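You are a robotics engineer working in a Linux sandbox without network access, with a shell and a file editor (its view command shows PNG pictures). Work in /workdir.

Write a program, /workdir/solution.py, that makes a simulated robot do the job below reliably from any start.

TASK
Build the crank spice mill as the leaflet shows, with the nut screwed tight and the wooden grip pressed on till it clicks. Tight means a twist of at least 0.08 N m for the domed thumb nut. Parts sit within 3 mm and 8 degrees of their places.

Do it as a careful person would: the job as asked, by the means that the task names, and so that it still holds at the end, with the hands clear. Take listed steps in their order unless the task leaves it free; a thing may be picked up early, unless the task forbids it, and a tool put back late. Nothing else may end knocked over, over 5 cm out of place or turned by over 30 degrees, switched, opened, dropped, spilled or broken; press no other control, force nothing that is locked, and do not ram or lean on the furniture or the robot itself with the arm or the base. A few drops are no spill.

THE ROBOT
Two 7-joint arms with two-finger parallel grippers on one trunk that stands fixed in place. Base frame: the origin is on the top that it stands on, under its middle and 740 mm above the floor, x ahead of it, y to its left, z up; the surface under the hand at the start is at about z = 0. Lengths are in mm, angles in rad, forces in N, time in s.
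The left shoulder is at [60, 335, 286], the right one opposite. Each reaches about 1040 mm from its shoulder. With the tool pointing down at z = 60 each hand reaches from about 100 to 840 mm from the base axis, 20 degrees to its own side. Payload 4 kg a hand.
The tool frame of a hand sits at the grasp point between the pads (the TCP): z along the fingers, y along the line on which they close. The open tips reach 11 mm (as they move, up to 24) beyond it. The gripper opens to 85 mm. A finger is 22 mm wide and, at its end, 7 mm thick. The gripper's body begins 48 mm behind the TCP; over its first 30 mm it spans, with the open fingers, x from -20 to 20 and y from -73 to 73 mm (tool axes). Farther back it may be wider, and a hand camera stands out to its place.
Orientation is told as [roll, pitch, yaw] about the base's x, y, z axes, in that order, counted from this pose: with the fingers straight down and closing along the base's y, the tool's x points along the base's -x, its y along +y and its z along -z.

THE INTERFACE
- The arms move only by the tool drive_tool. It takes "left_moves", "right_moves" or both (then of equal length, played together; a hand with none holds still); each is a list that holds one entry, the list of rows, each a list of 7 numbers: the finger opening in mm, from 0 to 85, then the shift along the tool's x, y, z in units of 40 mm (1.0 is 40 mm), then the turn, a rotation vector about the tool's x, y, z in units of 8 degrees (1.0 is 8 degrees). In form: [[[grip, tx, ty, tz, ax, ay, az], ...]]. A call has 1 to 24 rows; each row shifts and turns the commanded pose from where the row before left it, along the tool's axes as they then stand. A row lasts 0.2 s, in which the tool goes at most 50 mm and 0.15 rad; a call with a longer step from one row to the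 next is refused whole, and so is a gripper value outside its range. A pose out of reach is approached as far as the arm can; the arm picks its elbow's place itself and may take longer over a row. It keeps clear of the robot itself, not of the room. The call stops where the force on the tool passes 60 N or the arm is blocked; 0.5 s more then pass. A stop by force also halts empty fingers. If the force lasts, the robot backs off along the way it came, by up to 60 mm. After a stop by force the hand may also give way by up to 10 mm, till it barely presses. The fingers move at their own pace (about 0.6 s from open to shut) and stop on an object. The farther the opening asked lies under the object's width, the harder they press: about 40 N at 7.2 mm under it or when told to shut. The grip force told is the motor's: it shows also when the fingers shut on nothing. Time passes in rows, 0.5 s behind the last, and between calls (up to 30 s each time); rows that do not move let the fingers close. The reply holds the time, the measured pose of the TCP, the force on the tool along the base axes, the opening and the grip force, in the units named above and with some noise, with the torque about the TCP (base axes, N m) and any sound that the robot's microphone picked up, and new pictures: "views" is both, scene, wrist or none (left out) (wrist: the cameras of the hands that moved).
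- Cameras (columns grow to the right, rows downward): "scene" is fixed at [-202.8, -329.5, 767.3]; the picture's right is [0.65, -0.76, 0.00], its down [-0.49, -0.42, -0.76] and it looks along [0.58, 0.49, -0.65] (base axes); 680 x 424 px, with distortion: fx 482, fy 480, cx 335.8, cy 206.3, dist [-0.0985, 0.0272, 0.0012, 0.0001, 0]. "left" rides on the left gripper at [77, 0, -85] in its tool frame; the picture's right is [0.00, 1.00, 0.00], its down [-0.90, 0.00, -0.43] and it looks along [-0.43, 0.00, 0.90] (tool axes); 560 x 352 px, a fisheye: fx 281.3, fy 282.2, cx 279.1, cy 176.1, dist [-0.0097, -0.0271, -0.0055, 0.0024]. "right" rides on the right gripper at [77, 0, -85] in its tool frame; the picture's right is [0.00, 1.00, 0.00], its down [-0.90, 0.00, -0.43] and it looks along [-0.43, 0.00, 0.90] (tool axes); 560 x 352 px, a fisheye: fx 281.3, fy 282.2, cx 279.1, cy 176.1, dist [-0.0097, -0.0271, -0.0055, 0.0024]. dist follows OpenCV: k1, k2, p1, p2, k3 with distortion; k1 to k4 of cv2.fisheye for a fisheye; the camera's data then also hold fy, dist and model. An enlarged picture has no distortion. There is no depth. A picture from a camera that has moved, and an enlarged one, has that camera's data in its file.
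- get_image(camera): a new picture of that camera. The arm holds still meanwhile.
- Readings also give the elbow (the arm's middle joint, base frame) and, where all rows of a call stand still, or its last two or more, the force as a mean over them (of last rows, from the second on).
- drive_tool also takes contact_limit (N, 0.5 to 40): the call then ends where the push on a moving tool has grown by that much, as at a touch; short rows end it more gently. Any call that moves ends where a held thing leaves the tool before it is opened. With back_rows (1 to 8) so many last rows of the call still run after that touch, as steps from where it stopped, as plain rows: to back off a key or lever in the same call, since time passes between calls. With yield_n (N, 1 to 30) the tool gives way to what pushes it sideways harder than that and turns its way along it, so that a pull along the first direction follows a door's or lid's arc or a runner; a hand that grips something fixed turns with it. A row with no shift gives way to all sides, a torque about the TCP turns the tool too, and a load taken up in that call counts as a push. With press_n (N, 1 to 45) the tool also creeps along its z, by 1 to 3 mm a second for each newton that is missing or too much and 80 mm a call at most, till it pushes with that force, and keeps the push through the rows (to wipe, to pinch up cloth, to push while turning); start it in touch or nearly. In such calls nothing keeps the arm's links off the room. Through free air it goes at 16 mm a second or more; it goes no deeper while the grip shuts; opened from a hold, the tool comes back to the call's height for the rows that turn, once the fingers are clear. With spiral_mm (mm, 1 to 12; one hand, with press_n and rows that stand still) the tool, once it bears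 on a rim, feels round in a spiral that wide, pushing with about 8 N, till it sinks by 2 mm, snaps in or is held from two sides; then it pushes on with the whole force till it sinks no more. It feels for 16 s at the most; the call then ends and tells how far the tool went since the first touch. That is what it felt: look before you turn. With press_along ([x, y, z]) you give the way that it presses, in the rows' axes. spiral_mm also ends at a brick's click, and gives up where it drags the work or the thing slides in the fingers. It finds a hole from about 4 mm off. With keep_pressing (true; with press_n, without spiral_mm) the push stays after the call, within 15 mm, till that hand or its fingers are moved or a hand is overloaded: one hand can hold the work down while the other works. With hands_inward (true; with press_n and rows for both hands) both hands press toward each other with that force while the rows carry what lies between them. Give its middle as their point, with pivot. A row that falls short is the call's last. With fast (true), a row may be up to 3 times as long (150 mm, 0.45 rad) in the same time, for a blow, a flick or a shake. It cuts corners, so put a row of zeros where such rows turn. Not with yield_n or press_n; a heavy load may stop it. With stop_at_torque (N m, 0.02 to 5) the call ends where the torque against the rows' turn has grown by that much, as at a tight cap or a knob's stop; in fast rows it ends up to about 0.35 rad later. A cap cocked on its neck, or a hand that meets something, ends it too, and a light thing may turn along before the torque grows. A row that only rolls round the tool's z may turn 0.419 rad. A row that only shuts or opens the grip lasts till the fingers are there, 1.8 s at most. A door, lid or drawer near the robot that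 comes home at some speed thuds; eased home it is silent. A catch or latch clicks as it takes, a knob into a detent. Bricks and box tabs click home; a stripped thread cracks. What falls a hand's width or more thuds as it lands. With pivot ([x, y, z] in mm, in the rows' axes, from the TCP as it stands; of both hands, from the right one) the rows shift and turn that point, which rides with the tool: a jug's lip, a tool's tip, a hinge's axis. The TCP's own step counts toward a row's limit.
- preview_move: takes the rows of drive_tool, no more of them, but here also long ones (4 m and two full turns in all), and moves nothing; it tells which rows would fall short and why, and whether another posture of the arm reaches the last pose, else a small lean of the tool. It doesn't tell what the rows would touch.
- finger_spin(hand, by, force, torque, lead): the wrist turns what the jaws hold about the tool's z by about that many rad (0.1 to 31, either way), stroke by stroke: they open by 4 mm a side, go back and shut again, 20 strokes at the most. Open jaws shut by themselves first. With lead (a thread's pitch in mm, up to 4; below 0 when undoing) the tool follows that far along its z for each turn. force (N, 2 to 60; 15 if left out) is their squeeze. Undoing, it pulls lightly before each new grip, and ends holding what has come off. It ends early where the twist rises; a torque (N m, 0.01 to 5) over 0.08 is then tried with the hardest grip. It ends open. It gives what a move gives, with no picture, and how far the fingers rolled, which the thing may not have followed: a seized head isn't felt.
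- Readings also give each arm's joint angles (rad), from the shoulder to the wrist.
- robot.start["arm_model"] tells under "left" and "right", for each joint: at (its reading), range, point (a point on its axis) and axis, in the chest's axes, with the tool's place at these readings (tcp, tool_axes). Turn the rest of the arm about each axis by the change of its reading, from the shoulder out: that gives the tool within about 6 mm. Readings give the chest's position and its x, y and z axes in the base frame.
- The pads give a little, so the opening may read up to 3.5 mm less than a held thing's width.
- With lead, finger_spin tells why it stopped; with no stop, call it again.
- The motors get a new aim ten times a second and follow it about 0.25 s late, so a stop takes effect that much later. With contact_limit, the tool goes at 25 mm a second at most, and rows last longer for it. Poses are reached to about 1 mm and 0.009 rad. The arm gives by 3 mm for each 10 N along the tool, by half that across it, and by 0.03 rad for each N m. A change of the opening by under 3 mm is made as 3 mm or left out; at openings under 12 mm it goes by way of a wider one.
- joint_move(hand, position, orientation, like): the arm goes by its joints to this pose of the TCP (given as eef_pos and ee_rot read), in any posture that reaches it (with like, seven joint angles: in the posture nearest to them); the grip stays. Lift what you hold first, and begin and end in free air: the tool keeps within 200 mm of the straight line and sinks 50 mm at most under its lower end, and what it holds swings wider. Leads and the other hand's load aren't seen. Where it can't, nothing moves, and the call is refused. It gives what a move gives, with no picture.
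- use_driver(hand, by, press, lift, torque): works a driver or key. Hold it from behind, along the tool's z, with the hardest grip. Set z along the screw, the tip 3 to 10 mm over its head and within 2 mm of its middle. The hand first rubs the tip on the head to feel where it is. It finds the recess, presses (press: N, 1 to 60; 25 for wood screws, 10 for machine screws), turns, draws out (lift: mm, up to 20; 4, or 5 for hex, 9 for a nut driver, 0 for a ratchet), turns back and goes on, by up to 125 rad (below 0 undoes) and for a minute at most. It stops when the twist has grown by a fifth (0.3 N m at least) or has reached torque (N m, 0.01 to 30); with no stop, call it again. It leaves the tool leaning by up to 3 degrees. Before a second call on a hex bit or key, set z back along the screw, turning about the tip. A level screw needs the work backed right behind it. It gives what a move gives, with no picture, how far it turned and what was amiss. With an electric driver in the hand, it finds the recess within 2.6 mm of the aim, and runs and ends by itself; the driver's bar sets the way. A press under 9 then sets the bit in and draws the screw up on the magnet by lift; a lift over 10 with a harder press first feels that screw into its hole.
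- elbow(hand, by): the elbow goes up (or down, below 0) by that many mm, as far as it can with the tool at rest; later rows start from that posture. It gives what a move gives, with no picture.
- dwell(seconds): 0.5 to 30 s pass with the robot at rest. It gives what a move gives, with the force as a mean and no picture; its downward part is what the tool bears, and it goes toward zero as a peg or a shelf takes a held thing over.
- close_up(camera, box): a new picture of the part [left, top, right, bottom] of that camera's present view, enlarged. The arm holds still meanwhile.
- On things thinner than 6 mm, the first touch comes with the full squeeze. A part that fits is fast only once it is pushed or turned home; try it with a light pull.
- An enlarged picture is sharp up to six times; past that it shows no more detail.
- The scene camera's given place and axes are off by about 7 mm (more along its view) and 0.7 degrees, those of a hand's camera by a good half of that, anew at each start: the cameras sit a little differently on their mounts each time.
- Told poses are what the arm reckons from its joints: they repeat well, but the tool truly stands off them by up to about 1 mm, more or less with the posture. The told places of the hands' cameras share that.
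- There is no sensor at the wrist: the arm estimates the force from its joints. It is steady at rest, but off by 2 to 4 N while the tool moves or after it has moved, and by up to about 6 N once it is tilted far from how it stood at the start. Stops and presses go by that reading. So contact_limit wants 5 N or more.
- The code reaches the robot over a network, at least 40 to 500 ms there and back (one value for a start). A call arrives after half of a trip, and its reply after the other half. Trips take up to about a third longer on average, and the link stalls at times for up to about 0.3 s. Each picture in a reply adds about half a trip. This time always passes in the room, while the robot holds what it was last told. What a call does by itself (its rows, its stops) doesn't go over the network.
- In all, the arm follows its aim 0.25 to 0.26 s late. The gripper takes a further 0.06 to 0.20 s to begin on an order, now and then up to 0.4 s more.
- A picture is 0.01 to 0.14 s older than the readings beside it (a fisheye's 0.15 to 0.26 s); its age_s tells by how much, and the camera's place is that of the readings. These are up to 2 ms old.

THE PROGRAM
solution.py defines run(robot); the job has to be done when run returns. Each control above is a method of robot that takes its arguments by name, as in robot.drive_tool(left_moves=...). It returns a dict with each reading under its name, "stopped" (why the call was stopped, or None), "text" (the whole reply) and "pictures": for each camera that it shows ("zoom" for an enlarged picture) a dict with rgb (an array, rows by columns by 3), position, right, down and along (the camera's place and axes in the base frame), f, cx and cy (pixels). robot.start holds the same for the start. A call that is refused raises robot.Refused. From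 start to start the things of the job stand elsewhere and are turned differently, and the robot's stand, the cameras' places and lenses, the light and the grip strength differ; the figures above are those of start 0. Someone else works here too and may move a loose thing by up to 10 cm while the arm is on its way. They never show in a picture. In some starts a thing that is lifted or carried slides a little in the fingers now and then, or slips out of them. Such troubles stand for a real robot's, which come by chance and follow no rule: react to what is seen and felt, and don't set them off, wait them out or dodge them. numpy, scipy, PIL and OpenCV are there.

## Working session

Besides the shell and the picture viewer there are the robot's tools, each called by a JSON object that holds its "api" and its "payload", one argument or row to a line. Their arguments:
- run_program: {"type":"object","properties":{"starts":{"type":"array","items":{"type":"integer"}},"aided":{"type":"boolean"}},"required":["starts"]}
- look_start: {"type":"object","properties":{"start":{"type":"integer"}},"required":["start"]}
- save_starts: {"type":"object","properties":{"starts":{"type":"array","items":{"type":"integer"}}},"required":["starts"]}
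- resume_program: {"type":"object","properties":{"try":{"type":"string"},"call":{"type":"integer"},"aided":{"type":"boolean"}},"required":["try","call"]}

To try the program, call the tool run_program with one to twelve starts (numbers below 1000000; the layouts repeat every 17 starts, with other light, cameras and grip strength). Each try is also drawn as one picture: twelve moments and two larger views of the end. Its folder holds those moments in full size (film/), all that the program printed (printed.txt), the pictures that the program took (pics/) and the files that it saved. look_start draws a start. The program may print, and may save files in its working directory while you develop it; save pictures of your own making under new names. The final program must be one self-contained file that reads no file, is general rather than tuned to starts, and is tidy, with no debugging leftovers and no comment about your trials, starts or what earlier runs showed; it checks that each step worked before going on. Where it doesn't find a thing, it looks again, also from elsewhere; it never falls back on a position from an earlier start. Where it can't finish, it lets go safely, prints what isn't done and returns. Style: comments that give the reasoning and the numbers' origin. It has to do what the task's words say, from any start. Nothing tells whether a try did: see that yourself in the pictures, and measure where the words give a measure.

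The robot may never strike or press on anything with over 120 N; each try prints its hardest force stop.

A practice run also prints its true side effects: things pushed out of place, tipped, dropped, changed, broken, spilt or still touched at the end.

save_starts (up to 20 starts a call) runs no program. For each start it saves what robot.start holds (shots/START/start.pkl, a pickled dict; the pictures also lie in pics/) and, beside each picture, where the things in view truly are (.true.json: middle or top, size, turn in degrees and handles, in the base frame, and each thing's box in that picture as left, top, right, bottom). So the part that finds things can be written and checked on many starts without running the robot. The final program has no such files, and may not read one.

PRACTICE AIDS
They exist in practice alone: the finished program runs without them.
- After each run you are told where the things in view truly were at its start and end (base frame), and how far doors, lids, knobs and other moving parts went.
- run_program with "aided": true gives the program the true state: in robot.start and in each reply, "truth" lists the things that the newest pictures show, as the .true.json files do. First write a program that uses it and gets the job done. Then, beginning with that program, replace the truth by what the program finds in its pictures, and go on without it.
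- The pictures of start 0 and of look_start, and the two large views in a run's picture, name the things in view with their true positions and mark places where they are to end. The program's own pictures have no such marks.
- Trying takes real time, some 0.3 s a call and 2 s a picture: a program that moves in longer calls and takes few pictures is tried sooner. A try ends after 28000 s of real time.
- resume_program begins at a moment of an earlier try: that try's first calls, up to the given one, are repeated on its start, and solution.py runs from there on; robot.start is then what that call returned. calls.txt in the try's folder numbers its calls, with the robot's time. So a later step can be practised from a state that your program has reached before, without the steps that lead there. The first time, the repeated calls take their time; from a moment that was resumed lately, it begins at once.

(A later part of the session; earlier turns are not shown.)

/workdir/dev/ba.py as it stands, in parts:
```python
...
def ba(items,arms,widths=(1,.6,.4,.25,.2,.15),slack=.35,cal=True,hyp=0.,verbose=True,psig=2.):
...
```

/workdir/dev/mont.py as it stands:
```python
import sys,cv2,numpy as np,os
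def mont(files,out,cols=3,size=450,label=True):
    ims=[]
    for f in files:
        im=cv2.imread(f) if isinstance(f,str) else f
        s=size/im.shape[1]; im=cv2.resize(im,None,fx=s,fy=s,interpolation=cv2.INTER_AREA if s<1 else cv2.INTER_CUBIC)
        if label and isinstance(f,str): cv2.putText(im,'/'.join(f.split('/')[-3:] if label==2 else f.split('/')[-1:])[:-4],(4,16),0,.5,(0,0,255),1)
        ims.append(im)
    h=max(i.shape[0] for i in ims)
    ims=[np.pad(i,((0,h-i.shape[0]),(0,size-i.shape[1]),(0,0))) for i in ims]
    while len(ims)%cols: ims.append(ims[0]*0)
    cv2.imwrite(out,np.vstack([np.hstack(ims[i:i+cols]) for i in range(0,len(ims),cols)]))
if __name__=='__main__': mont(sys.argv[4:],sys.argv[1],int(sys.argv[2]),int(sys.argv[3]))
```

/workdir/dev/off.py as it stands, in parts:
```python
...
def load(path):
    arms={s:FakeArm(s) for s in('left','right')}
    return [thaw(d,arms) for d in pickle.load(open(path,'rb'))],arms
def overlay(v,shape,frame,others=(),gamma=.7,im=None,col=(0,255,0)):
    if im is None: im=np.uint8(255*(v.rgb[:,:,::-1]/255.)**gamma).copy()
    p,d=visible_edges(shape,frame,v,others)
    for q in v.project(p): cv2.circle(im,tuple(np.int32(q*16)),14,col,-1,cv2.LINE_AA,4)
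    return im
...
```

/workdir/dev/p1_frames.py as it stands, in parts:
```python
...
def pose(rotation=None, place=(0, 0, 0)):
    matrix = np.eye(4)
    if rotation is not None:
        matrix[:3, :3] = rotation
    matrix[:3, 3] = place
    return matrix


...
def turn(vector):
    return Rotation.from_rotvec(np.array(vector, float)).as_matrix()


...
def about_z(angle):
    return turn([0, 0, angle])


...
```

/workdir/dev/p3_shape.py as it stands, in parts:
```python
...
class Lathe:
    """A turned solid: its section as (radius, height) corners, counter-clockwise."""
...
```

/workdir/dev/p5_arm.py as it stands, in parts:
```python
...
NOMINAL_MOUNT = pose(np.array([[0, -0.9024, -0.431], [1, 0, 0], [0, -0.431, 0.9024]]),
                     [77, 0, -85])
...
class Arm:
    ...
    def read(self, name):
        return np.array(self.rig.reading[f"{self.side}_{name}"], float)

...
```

View /tmp/a.png

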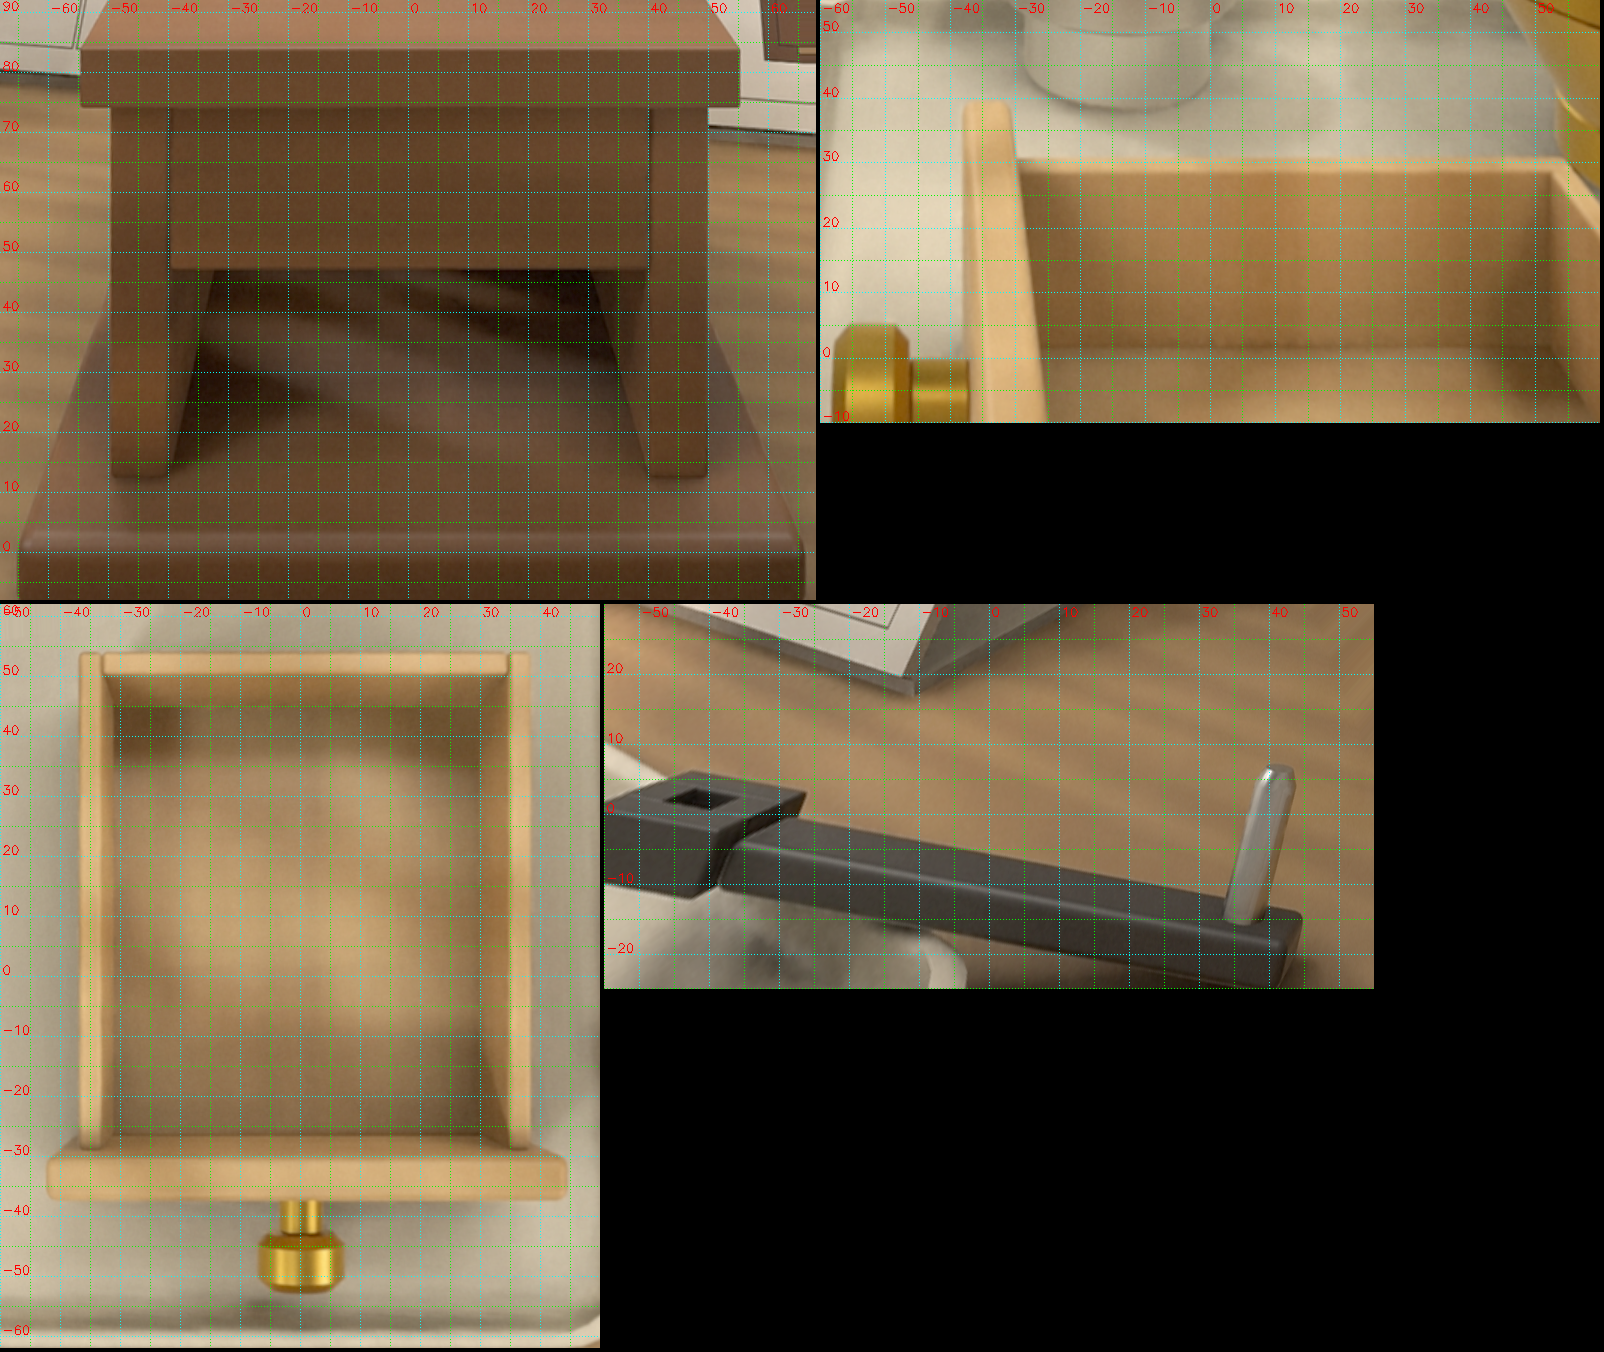

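```bash
cd /workdir; cat > dev/models0.py <<'E'
def ring(rb,rf,h,hf,ri,c,ci): return [Lathe([(ri-1,0),(rb,0),(rb,hf),(rf,hf),(rf,h-c),(rf-c,h),(ri+ci,h),(ri,h-ci),(ri,8)])],[]
def hopper(rn,hn,R,hr,h,ri,hi,rm,hm): return [Lathe([(rm,0),(rn,0),(rn,hn),(R,hr),(R,h-.8),(R-.8,h),(ri,h),(ri,hi),(rm,hm)])],[]
def cover(R,h0,h1,rb,hb,h,ri): return [Lathe([(ri,0),(42,0),(42,h0),(R,h0),(R,h1),(rb,hb),(rb,h-.8),(rb-.8,h),(ri+.8,h),(ri,h-.8)])],[]
def washer(R,h,ri,c,ci): return [Lathe([(ri,ci),(ri+ci,0),(R-c,0),(R,c),(R,h-c),(R-c,h),(ri+ci,h),(ri,h-ci)])],[]
def nut(R,h1,r2,r3,h3,r4,h4,h): return [Lathe([(0,0),(R,0),(R,h1),(r2,h1+1),(r3,h3),(r4,h4),(0,h)])],[]
def grip(r0,r1,h1,R,h2,r3,h3,r4,h4,h): return [Lathe([(0,0),(r0,0),(r1,h1),(R,h2),(r3,h3),(r4,h4),(0,h)])],[]
def body(t,h,h1,rb,w,wi,hb,b,ho,hbe,rbe): return [Box((-t,t),(-t,t),(h1,h)),Box((-b,b),(-b,b),(0,hb)),Box((-w,w),(-w,w),(hb,h1))],[Lathe([(0,h1),(rb,h1),(rb,h),(0,h)]),Box((-wi,wi),(-w,wi),(hb,ho)),Box((-wi,wi),(-wi,wi),(ho,h1))]
def drawer(w,wi,L,Li,h,hb,W,H,t,hk,k1,k2,rk,rs):
    K=pose(turn([np.pi/2,0,0]),[0,0,hk])
    return [Box((-w,w),(0,L),(0,h)),Box((-W,W),(-t,0),(0,H)),Lathe([(0,t),(rs,t),(rs,k1),(rk-2,k1),(rk,k1+2),(rk,k2-2),(rk-2,k2),(0,k2)],K)],[Box((-wi,wi),(0,Li),(hb,h))]
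def crank(a,h,s,w,hb,L,xp,rp,hp): return [Box((-a,a),(-a,a),(0,h)),Box((a,L),(-w,w),(0,hb)),Lathe([(0,hb),(rp,hb),(rp,hp-2),(rp-1,hp),(0,hp)],pose(None,[xp,0,0]))],[Box((-s,s),(-s,s),(0,h))]
def spindle(r,h1,s,h2,rt,h): return [Lathe([(0,45),(r,45),(r,h1-1),(r-1,h1),(0,h1)]),Box((-s,s),(-s,s),(h1,h2)),Lathe([(0,h2),(rt,h2),(rt,h-1),(rt-1,h),(0,h)])],[]
E
cat > /tmp/g3.py <<'E'
exec(open('/workdir/dev/off.py').read()); exec(open('/workdir/dev/ba.py').read()); exec(open('/workdir/dev/models0.py').read())
hyp=float(sys.argv[1])
V,arms=load('runs/005_start0/D.pkl'); F=pickle.load(open('/tmp/F.pkl','rb'))
arms['left'].mount=NOMINAL_MOUNT@pose(turn([-.0005,-.004,.002]),[-4.4,-2.9,3.8])
arms['right'].mount=NOMINAL_MOUNT@pose(turn([.001,.005,-.0055]),[3.6,1.4,0.5])
by=lambda t:[v for v in V if v.tag==t]
def it(n,m,p,f=None,free=(0,1),**k): return dict(name=n,make=m,params={a:float(b) for a,b in p.items()},frame=F[n] if f is None else f,free=free,views=by(n),**k)
d=pose(about_z(np.radians(-94)),[266,397,4])@pose(None,[0,-29.5,0])
items=[it('ring burr',ring,dict(rb=20,rf=26,h=30,hf=18,ri=15,c=.8,ci=.8),fixed=('h',),free=(0,1,2)),
it('brass hopper',hopper,dict(rn=30,hn=12,R=46,hr=40,h=50,ri=43,hi=40,rm=27,hm=12),fixed=('h','R'),free=(0,1,2)),
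it('hopper cover',cover,dict(R=46,h0=5,h1=7,rb=12,hb=14,h=26,ri=4.5),fixed=('h',),free=(0,1,2)),
it('spacer collar',washer,dict(R=9,h=12,ri=4.5,c=1,ci=1),fixed=('h',),free=(0,1,2),sp=.97),
it('setting ring',washer,dict(R=17.6,h=10,ri=4.5,c=.8,ci=.8),fixed=('h',),free=(0,1,2),grain=.4),
it('domed thumb nut',nut,dict(R=11.6,h1=11,r2=10.8,r3=8.5,h3=17,r4=4.5,h4=19.5,h=20),grain=.35,sp=.97),
it('crank grip',grip,dict(r0=8,r1=12.5,h1=9,R=14,h2=20,r3=12.5,h3=27,r4=8,h4=32,h=33),grain=.25,sp=.97),
it('mill body',body,dict(t=54,h=86,h1=76,rb=20.5,w=50,wi=40,hb=12,b=62.5,ho=47,hbe=56,rbe=9),free=(0,1,5),fixed=('h',)),
it('grounds drawer',drawer,dict(w=38.5,wi=34.5,L=85,Li=81,h=31,hb=4,W=44,H=39,t=6,hk=20,k1=16,k2=27,rk=8,rs=3.5),f=d,free=(0,1,5)),
it('tip',spindle,dict(r=4,h1=124.5,s=3,h2=134.5,rt=2.4,h=146),free=(0,1,3,4,5),sp=.47),
]
ba(items,arms,widths=(1.5,1,.7,.5,.35,.25,.2,.15,.15),hyp=hyp)
pickle.dump(({s:a.mount for s,a in arms.items()},{i['name']:(i['frame'],i['params']) for i in items}),open('/tmp/G.pkl','wb'))
mont([overlay(i['views'][k],i['shape'],i['frame']) for i in items for k in (1,-1)],'/tmp/a.png',5,330)
E
time python3 /tmp/g3.py 1 | head -2; python3 /tmp/g3.py -1 | head -2;  python3 /tmp/g3.py 0.5 | head -2; python3 /tmp/g3.py 0
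```

```text
left [-4.03 -1.92 -0.44] [-0.2  -7.37  3.84] sd [0.13 0.1  0.13 0.19 0.32 0.47] slack rms [0.2  0.18 0.14]
right [ 3.81  2.12 -0.48] [ 4.83  2.78 -4.13] sd [0.15 0.13 0.19 0.29 0.42 0.38] slack rms [0.2  0.18 0.34]
ring burr [273.96 537.82   3.92] [0. 0. 0.] share 0.71 rb=19.70 rf=25.21 h=30.00 hf=17.82 ri=15.76 c=0.01 ci=-0.02
brass hopper [382.86 488.74   3.8 ] [0. 0. 0.] share 0.71 rn=29.53 hn=11.10 R=46.00 hr=38.85 h=50.00 ri=43.75 hi=40.00? rm=27.04 hm=12.78
hopper cover [260.2    6.34   4.34] [0. 0. 0.] share 0.78 R=45.95 h0=5.88 h1=7.92 rb=12.00 hb=14.20 h=26.00 ri=4.51
spacer collar [366.75  24.55   4.23] [0. 0. 0.] share 0.82 R=9.01 h=12.00 ri=4.54 c=0.99 ci=1.01
setting ring [363.22 -30.42   4.28] [0. 0. 0.] share 0.84 R=17.63 h=10.00 ri=4.45 c=1.01 ci=0.97
domed thumb nut [359.36 -88.38   4.  ] [0. 0. 0.] share 0.74 R=11.40 h1=11.47? r2=11.13 r3=9.00 h3=17.28? r4=5.06 h4=20.12 h=20.00?
crank grip [225.69 -94.74   4.  ] [0. 0. 0.] share 0.6 r0=8.75 r1=12.95 h1=8.40 R=13.96 h2=19.40? r3=13.12 h3=26.39 r4=13.15 h4=26.33 h=33.00?
mill body [433.25 170.59   0.  ] [  0.    0.  -80.9] share 0.61 t=53.78 h=86.00 h1=76.42 rb=20.38 w=49.73 wi=40.21 hb=12.41 b=61.72 ho=47.46 hbe=56.00? rbe=9.00?
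grounds drawer [235.38 398.89   4.  ] [  0.     0.   -94.17] share 0.6 w=38.91 wi=35.19 L=86.31 Li=82.57 h=31.36 hb=4.09 W=43.31 H=38.33 t=7.62 hk=19.88 k1=15.85 k2=25.83 rk=7.70 rs=3.71
tip [445.46 384.16   5.  ] [  0.01   0.06 -94.29] share 0.77 r=4.00 h1=125.50 s=2.95 h2=135.78 rt=2.49 h=146.55Traceback (most recent call last):
  File "/tmp/g3.py", line 20, in <module>
    ba(items,arms,widths=(1.5,1,.7,.5,.35,.25,.2,.15,.15),hyp=hyp)
    ~~^^^^^^^^^^^^^^^^^^^^^^^^^^^^^^^^^^^^^^^^^^^^^^^^^^^^^^^^^^^^
  File "<string>", line 38, in ba
KeyError: (('left', (np.float64(379.0), np.float64(427.0), np.float64(234.0))), 0)

real	0m1.187s
user	0m1.179s
sys	0m0.171s
Traceback (most recent call last):
  File "/tmp/g3.py", line 20, in <module>
    ba(items,arms,widths=(1.5,1,.7,.5,.35,.25,.2,.15,.15),hyp=hyp)
    ~~^^^^^^^^^^^^^^^^^^^^^^^^^^^^^^^^^^^^^^^^^^^^^^^^^^^^^^^^^^^^
  File "<string>", line 38, in ba
KeyError: (('left', (np.float64(383.0), np.float64(427.0), np.float64(234.0))), 0)
Traceback (most recent call last):
  File "/tmp/g3.py", line 20, in <module>
    ba(items,arms,widths=(1.5,1,.7,.5,.35,.25,.2,.15,.15),hyp=hyp)
    ~~^^^^^^^^^^^^^^^^^^^^^^^^^^^^^^^^^^^^^^^^^^^^^^^^^^^^^^^^^^^^
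  File "<string>", line 38, in ba
KeyError: (('left', (np.float64(380.0), np.float64(427.0), np.float64(234.0))), 0)
```

```bash
cd /workdir; ls; wc -l dev/*.py; cat dev/p1_frames.py dev/p2_view.py
```

```text
dev
pics
runs
shots
solution.py
start0
   64 dev/ba.py
   55 dev/base0.py
   10 dev/dbg.py
   39 dev/exp.py
   12 dev/models0.py
   13 dev/mont.py
   41 dev/off.py
  100 dev/p1_frames.py
   75 dev/p2_view.py
  167 dev/p3_shape.py
  122 dev/p4_fit.py
  184 dev/p5_arm.py
  882 total
import cv2
import numpy as np
from scipy.optimize import least_squares
from scipy.spatial.transform import Rotation

# ======================================================================================
# Frames. A pose is a 4 x 4 matrix; lengths are in mm and angles in rad.
# ======================================================================================

UP = np.array([0.0, 0.0, 1.0])
FINGERS_DOWN = np.diag([-1.0, 1.0, -1.0])  # the tool's axes at roll = pitch = yaw = 0


class Trouble(Exception):
    """A step didn't work out. The text says what was seen or felt."""


def pose(rotation=None, place=(0, 0, 0)):
    matrix = np.eye(4)
    if rotation is not None:
        matrix[:3, :3] = rotation
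    matrix[:3, 3] = place
    return matrix


def inverse(frame):
    return pose(frame[:3, :3].T, -frame[:3, :3].T @ frame[:3, 3])


def carry(frame, points):
    """Points given in a frame, told in that frame's parent."""
    return np.asarray(points, float) @ frame[:3, :3].T + frame[:3, 3]


def shifted(frame, by):
    return pose(frame[:3, :3], frame[:3, 3] + by)


def turn(vector):
    return Rotation.from_rotvec(np.array(vector, float)).as_matrix()


def turn_vector(rotation):
    return Rotation.from_matrix(rotation).as_rotvec()


def about_z(angle):
    return turn([0, 0, angle])


def unit(vectors):
    vectors = np.asarray(vectors, float)
    return vectors / (np.linalg.norm(vectors, axis=-1, keepdims=True) + 1e-12)


def wrap(angle, period=2 * np.pi):
    return (angle + period / 2) % period - period / 2


def heading(vector):
    return np.arctan2(vector[1], vector[0])


def level(angle):
    """The level unit vector with that heading."""
    return np.array([np.cos(angle), np.sin(angle), 0.0])


def angle_between(a, b):
    return np.arctan2(np.linalg.norm(np.cross(a, b)), np.dot(a, b))


def turn_onto(a, b):
    """The shortest turn that takes direction a to direction b."""
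    return turn(unit(np.cross(a, b)) * angle_between(a, b))


def downward(yaw, lean=0.0):
    """Tool axes with the fingers down, then leant about the line on which they close.
    A lean below 0 swings the fingertips ahead, away from the camera's side."""
    return about_z(yaw) @ turn([0, lean, 0]) @ FINGERS_DOWN


def split_turn(rotation):
    """Tool axes as (tilt vector, yaw): first the yaw, then the tilt off the vertical."""
    tilt = turn_onto(-UP, rotation[:, 2])
    return turn_vector(tilt), heading(-(tilt.T @ rotation)[:, 0])


def blend(a, b, share):
    between = turn_vector(a[:3, :3].T @ b[:3, :3])
    return pose(a[:3, :3] @ turn(share * between), a[:3, 3] + share * (b[:3, 3] - a[:3, 3]))


def gap(a, b):
    """How far two poses are apart, as (mm, rad)."""
    return (np.linalg.norm(a[:3, 3] - b[:3, 3]),
            np.linalg.norm(turn_vector(a[:3, :3].T @ b[:3, :3])))


# ======================================================================================
# Pictures
# ======================================================================================

def told_camera(picture):
    axes = np.stack([picture["right"], picture["down"], picture["along"]], axis=1)
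    return pose(Rotation.from_matrix(axes).as_matrix(), picture["position"])


class View:
    """A picture with its lens and its place. A hand camera's place is reckoned from the
    tool's pose and the arm's mount, so that a later calibration improves old views too."""

    def __init__(self, picture, arm=None):
        self.rgb = np.ascontiguousarray(picture["rgb"])
        self.focal = np.array([picture["f"], picture.get("fy", picture["f"])], float)
        self.centre = np.array([picture["cx"], picture["cy"]], float)
        self.lens = picture.get("model")
        self.dist = picture.get("dist")
        self.size = np.array(self.rgb.shape[1::-1])
        self.told = told_camera(picture)
        self.arm = arm
        self.tool = arm.pose if arm else None
        self.opening = arm.width if arm else None

    @property
    def camera(self):
        return self.tool @ self.arm.mount if self.arm else self.told

    def project(self, points):
        """Pixels of points of the base frame."""
        return self.pixels(carry(inverse(self.camera), points))

    def pixels(self, points):
        """Pixels of points of the camera's frame, by OpenCV's lens models."""
        across, depth = points[..., :2], points[..., 2:]
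        if self.lens == "fisheye":
            radius = np.linalg.norm(across, axis=-1, keepdims=True) + 1e-9
            angle = np.minimum(np.arctan2(radius, depth), 1.5)
            flat = across / radius * angle * np.polyval([*self.dist[::-1], 1], angle ** 2)
        else:
            flat = across / np.maximum(depth, 1e-3)
            if self.lens:
                k1, k2, p1, p2, k3 = self.dist
                x, y = flat[..., :1], flat[..., 1:]
                r2 = x * x + y * y
                skew = np.concatenate([2 * p1 * x * y + p2 * (r2 + 2 * x * x),
                                       2 * p2 * x * y + p1 * (r2 + 2 * y * y)], axis=-1)
                flat = flat * np.polyval([k3, k2, k1, 1], r2) + skew
        return flat * self.focal + self.centre

    def rays(self, pixels):
        """Unit rays in the camera's frame, for a fisheye or an enlarged picture."""
        flat = (np.asarray(pixels, float) - self.centre) / self.focal
        if self.lens != "fisheye":
            return unit(np.concatenate([flat, np.ones_like(flat[..., :1])], axis=-1))
        radius = angle = np.linalg.norm(flat, axis=-1, keepdims=True) + 1e-9
        for _ in range(10):
            angle = radius / np.polyval([*self.dist[::-1], 1], angle ** 2)
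        return np.concatenate([flat / radius * np.sin(angle), np.cos(angle)], axis=-1)

    def shows(self, pixels, margin=2):
        inside = np.all((pixels >= margin) & (pixels <= self.size - 1 - margin), axis=-1)
        if self.lens == "fisheye":  # its corners are black beyond about 1 rad off the axis
            inside &= np.linalg.norm((pixels - self.centre) / self.focal, axis=-1) < 0.97
        return inside


def sample(image, pixels):
    """An image's values at an array of pixel places with two leading axes."""
    pixels = pixels.astype(np.float32)
    return cv2.remap(image, pixels[..., 0], pixels[..., 1], cv2.INTER_LINEAR,
                     borderMode=cv2.BORDER_REPLICATE)
```

```bash
cd /workdir; cat dev/p3_shape.py dev/p4_fit.py
```

```text
# ======================================================================================
# Shapes: solids that tell which of their edges a camera can see
# ======================================================================================

SKIN = 0.25  # solids count as this much thinner, so that they don't hide their own edges


def line_edge(a, b, spacing):
    """Rows of (point, direction) along a straight edge, short of its corners."""
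    a, b = np.array(a, float), np.array(b, float)
    count = max(2, int(np.linalg.norm(b - a) / spacing))
    points = a + np.outer((np.arange(count) + 0.5) / count, b - a)
    return np.hstack([points, np.tile(unit(b - a), (count, 1))])


def ring_edge(radius, height, count):
    angle = np.arange(count) * 2 * np.pi / count
    cos, sin, zero = np.cos(angle), np.sin(angle), np.zeros(count)
    return np.stack([radius * cos, radius * sin, zero + height, -sin, cos, zero], axis=1)


class Box:
    """A block, given by its extent along x, y and z."""

    def __init__(self, x, y, z):
        self.low, self.high = np.sort(np.array([x, y, z], float), axis=1).T

    def holds(self, points, skin=SKIN):
        return np.all((points > self.low + skin) & (points < self.high - skin), axis=-1)

    def distance(self, points):
        outside = np.maximum(self.low - points, points - self.high)
        return np.linalg.norm(np.maximum(outside, 0), axis=-1) + np.minimum(outside.max(-1), 0)

    def crossed(self, points, eye):
        """Whether the block lies between each point and the eye."""
        ends = (np.array([self.low, self.high])[:, None] - points) / (eye - points + 1e-9)
        enter, leave = ends.min(axis=0).max(axis=-1), ends.max(axis=0).min(axis=-1)
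        return (enter < leave) & (leave > 0) & (enter < 1)

    def edges(self, _eye, spacing):
        found = []
        for axis in range(3):
            for picks in ((0, 0), (0, 1), (1, 0), (1, 1)):
                a = np.where(np.insert(picks, axis, 0), self.high, self.low)
                b = np.where(np.insert(picks, axis, 1), self.high, self.low)
                found.append(line_edge(a, b, spacing))
        return np.vstack(found)

    def surface(self, spacing):
        ticks = [np.linspace(a, b, int(np.ceil((b - a) / spacing)) + 1)
                 for a, b in zip(self.low, self.high)]
        points = np.stack(np.meshgrid(*ticks), axis=-1).reshape(-1, 3)
        return points[~self.holds(points)]


class Lathe:
    """A turned solid: its section as (radius, height) corners, counter-clockwise."""

    GRID = 10  # cells to the mm in the table of what is inside

    def __init__(self, section, frame=None):
        self.section = np.array(section, float)
        self.frame = pose() if frame is None else frame
        self.origin = np.array([-1.0, self.section[:, 1].min() - 1])
        cells = np.round((self.section - self.origin) * self.GRID).astype(np.int32)
        cells[self.section[:, 0] == 0, 0] = 0
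        filled = cv2.fillPoly(np.zeros(cells.max(axis=0)[::-1] + self.GRID, np.uint8), [cells], 1)
        self.depth = (cv2.distanceTransform(filled, cv2.DIST_L2, 3)
                      - cv2.distanceTransform(1 - filled, cv2.DIST_L2, 3)) / self.GRID

    def holds(self, points, skin=SKIN):
        local = carry(inverse(self.frame), points)
        column = (np.hypot(local[..., 0], local[..., 1]) - self.origin[0]) * self.GRID
        row = (local[..., 2] - self.origin[1]) * self.GRID
        return self.depth[np.clip(row, 0, self.depth.shape[0] - 1).astype(int),
                          np.clip(column, 0, self.depth.shape[1] - 1).astype(int)] > skin

    def edges(self, eye, spacing):
        """Sharp corners, and the outline where the surface turns away from the eye."""
        eye = carry(inverse(self.frame), eye)
        sides = np.roll(self.section, -1, axis=0) - self.section
        normals = unit(sides[:, ::-1] * [1, -1])
        found = []
        for k, (radius, height) in enumerate(self.section):
            if radius > 0:
                ring = ring_edge(radius, height, int(np.clip(2 * np.pi * radius / spacing, 16, 96)))
                if normals[k - 1] @ normals[k] > np.cos(0.55):  # too blunt to show by itself
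                    sight = np.stack([ring[:, :2] @ eye[:2] / radius - radius,
                                      eye[2] - ring[:, 2]], axis=1)
                    ring = ring[(sight @ normals[k - 1]) * (sight @ normals[k]) < 0]
                found.append(ring)
            outward, upward = normals[k]
            if outward > 0.05 and np.linalg.norm(sides[k]) > 1.5:
                cosine = (radius - upward * (eye[2] - height) / outward) / np.hypot(*eye[:2] + 1e-9)
                for sign in (-1, 1) if abs(cosine) < 0.97 else ():
                    ray = level(heading(eye) + sign * np.arccos(cosine))
                    far = self.section[k] + sides[k]
                    found.append(line_edge(radius * ray + height * UP, far[0] * ray + far[1] * UP,
                                           spacing))
        found = np.vstack(found)
        return np.hstack([carry(self.frame, found[:, :3]), found[:, 3:] @ self.frame[:3, :3].T])

    def surface(self, spacing):
        rings = []
        for a, b in zip(self.section, np.roll(self.section, -1, axis=0)):
            for radius, height in np.linspace(a, b, int(np.linalg.norm(b - a) / spacing) + 2)[:-1]:
                rings.append(ring_edge(radius, height, int(2 * np.pi * radius / spacing) + 4))
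        return carry(self.frame, np.vstack(rings)[:, :3])


class Shape:
    """Solids less hollows. `grain` is how far the real edges stray from these (mm)."""

    def __init__(self, solids, hollows=(), spacing=2.0, grain=0.15):
        self.solids, self.hollows = list(solids), list(hollows)
        self.spacing, self.grain = spacing, grain
        cloud = np.vstack([piece.surface(5.0) for piece in self.solids + self.hollows])
        self.cloud = cloud[self.holds(cloud, -SKIN) & ~self.holds(cloud)]
        self.low, self.high = self.cloud.min(axis=0), self.cloud.max(axis=0)
        self.middle = (self.low + self.high) / 2
        self.reach = np.linalg.norm(self.cloud - self.middle, axis=1).max()

    def holds(self, points, skin=SKIN):
        inside = np.any([piece.holds(points, skin) for piece in self.solids], axis=0)
        for piece in self.hollows:
            inside &= ~piece.holds(points, -skin)
        return inside

    def hides(self, points, eye):
        """Whether the shape lies between each point and the eye (all in the shape's frame)."""
        sight = unit(eye - points)
        nearest = np.einsum("ij,ij->i", self.middle - points, sight)
        aside = np.linalg.norm(points + nearest[:, None] * sight - self.middle, axis=1)
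        near = (aside < self.reach) & (nearest > -self.reach)
        steps = np.maximum(nearest[near] - self.reach, 0.5)[:, None] + np.linspace(
            0, 2 * self.reach, int(min(self.reach * 2.5, 90)))
        hidden = np.zeros(len(points), bool)
        hidden[near] = self.holds(points[near, None] + steps[..., None] * sight[near, None]).any(1)
        return hidden

    def edges(self, eye):
        """Rows of (point, direction) on the edges that show from the eye."""
        found = np.vstack([piece.edges(eye, self.spacing) for piece in self.solids + self.hollows])
        found = found[self.holds(found[:, :3], -SKIN)]
        return found[~self.hides(found[:, :3], eye)]


def tip_reach(opening):
    """How far the fingertips stand beyond the TCP: they swing on links 57 mm long, from
    11 mm when open to 24 mm when nearly shut."""
    return np.sqrt(57.0 ** 2 - (opening / 2 - 6.5) ** 2) - 33.3


def gripper(opening):
    """The gripper as blocks in the tool's frame."""
    tip, half = tip_reach(opening), opening / 2
    blocks = [Box((-20, 20), (-40, 40), (-78, -48)), Box((-42, 42), (-45, 45), (-300, -78)),
              Box((40, 100), (-32, 32), (-135, -88))]  # palm, wrist, camera
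    for side in (-1, 1):
        blocks += [Box((-11, 11), (side * half, side * (half + 6.5)), (tip - 38, tip)),
                   Box((-8, 8), (side * half, side * (half + 13)), (tip - 45, tip - 4)),
                   Box((-20, 20), (side * half, side * (half + 31)), (tip - 62, tip - 42)),
                   Box((-20, 20), (side * min(half, 12), side * (half / 2 + 52)), (-100, tip - 62))]
    return blocks


# ======================================================================================
# Fitting a shape to the edges in pictures
# ======================================================================================

SLIDE, SWIVEL, LIFT, TILT = (0, 1), (5,), (2,), (3, 4)  # the six freedoms, by their index
VIEW_SLACK = 0.35  # mm by which single views may disagree, as the told poses are a little off


def tones(view):
    """The picture on a scale on which edges are about as strong in shade as in light."""
    if not hasattr(view, "tones"):
        view.tones = np.log(view.rgb.astype(np.float32) + 25)
    return view.tones


def visible_edges(shape, frame, view, others=()):
    """Points and directions (base frame) of the shape's edges that the view shows."""
    eye = view.camera[:3, 3]
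    edges = shape.edges(carry(inverse(frame), eye))
    points, directions = carry(frame, edges[:, :3]), edges[:, 3:] @ frame[:3, :3].T
    keep = view.shows(view.project(points), 4)
    keep &= np.linalg.norm(np.cross(directions, unit(points - eye)), axis=1) > 0.2
    if view.arm:
        local = carry(inverse(view.tool), points)
        for block in gripper(view.opening)[3:] + gripper(view.opening)[:1]:
            keep &= ~block.crossed(local, view.arm.mount[:3, 3])
    for other, place in others:
        into = inverse(place)
        keep &= ~other.hides(carry(into, points), carry(into, eye))
    return points[keep], directions[keep]


class Edges:
    """The steps in brightness or colour that a view shows across a set of model edges."""

    def __init__(self, view, points, directions, span):
        self.view, self.points = view, points
        pixels = view.project(points)
        along = unit(view.project(points + 0.2 * directions) - pixels)
        across = along[:, ::-1] * [1, -1]
        # How many pixels an edge moves across itself for a mm along each base axis.
        self.rate = np.stack([np.sum((view.project(points + axis) - pixels) * across, axis=1)
                              for axis in np.eye(3) * 0.1], axis=1) / 0.1
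        self.scale = np.linalg.norm(self.rate, axis=1) + 1e-6
        self.rate /= self.scale[:, None]
        reach = int(np.clip(span * np.median(self.scale), 4, 70)) + 3
        steps = np.arange(-reach, reach + 1)
        lines = pixels[:, None] + steps[None, :, None] * across[:, None]
        profile = sum(sample(tones(view), lines + side * along[:, None]) for side in (-2, 0, 2)) / 3
        slope = cv2.sepFilter2D(profile, -1, np.array([-1, -2, 0, 2, 1]) / 8, np.ones(1))
        strength = np.sqrt(np.mean(slope ** 2, axis=2)) * view.shows(lines)
        before, middle, after = strength[:, 1:-3], strength[:, 2:-2], strength[:, 3:-1]
        peak = (middle > before) & (middle >= after)
        fine = 0.5 * (before - after) / np.minimum(before - 2 * middle + after, -1e-9)
        self.offsets = (steps[2:-2] + np.where(peak, fine, 0)) / self.scale[:, None]
        # Grain and wood figure stay near 0.005 a pixel; real edges reach 0.03 and more.
        self.weights = peak * middle ** 2 / (middle ** 2 + 0.016 ** 2)

    def match(self, moved, width):
        """For edges moved across by so many mm: the gap to the likeliest step, and its weight."""
        width = np.maximum(width, 0.7 / self.scale)[:, None]
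        gaps = self.offsets - moved[:, None]
        likely = self.weights * np.exp(-0.5 * (gaps / width) ** 2)
        best = np.arange(len(gaps)), likely.argmax(axis=1)
        return gaps[best], likely[best]


class Fit:
    """A shape's fitted pose, with the share of its edges that each view bears out."""

    def __init__(self, frame, shares, counts):
        self.frame, self.shares = frame, np.array(shares)
        self.count = int(np.sum(counts))
        self.share = float(np.average(shares, weights=np.add(counts, 1e-6))) if shares else 0.0


def fit(shape, frame, views, free, doubt=2.0, others=(), axes=None, sway=None):
    """Move a shape from a pose that is some `doubt` mm off until its edges meet those in the
    views. `free` lists the freedoms, along and about `axes` (the base's if left out); `sway`
    tells how far each may be expected to go (mm or rad)."""
    axes = np.eye(3) if axes is None else axes
    free = list(free)
    sway = np.array([20, 20, 20, 0.5, 0.5, 1.0] if sway is None else sway, float)[free]
    stiffness = np.concatenate([1 / sway, np.full(3 * len(views), 1 / VIEW_SLACK)]) ** 2
    gone, slack = np.zeros(len(free)), np.zeros(3 * len(views))
    widths = [max(doubt * 0.55 ** k, shape.grain) for k in range(9)
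              if doubt * 0.55 ** (k - 1) > shape.grain] + [shape.grain]
    shares, counts = [], []
    for width in widths:
        pivot = carry(frame, shape.middle)
        sets = []
        for k, view in enumerate(views):
            points, directions = visible_edges(shape, frame, view, others)
            if len(points) < 6:
                continue
            edges = Edges(view, points, directions, 3.5 * width + 1)
            effect = np.zeros((len(points), len(stiffness)))
            effect[:, :len(free)] = np.hstack([edges.rate @ axes,
                                               np.cross(points - pivot, edges.rate) @ axes])[:, free]
            effect[:, len(free) + 3 * k:len(free) + 3 * k + 3] = edges.rate * (len(views) > 1)
            sets.append((edges, effect))
        change = np.concatenate([np.zeros(len(free)), slack])
        so_far = np.concatenate([gone, np.zeros(len(slack))])
        for _ in range(6):
            normal, pull = np.diag(stiffness), -stiffness * (so_far + change)
            shares, counts = [], []
            for edges, effect in sets:
                gaps, weights = edges.match(effect @ change, width)
                shares.append(np.mean(weights))
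                counts.append(len(weights))
                # Neighbouring points share their errors: about four count as one.
                weights = weights / (4 * np.maximum(width, 0.7 / edges.scale) ** 2)
                normal = normal + effect.T @ (effect * weights[:, None])
                pull = pull + effect.T @ (gaps * weights)
            change = change + np.linalg.solve(normal, pull)
        step = np.zeros(6)
        step[free], slack = change[:len(free)], change[len(free):]
        gone = gone + step[free]
        frame = pose(turn(axes @ step[3:]), pivot + axes @ step[:3]) @ shifted(frame, -pivot)
    return Fit(frame, shares, counts)
```

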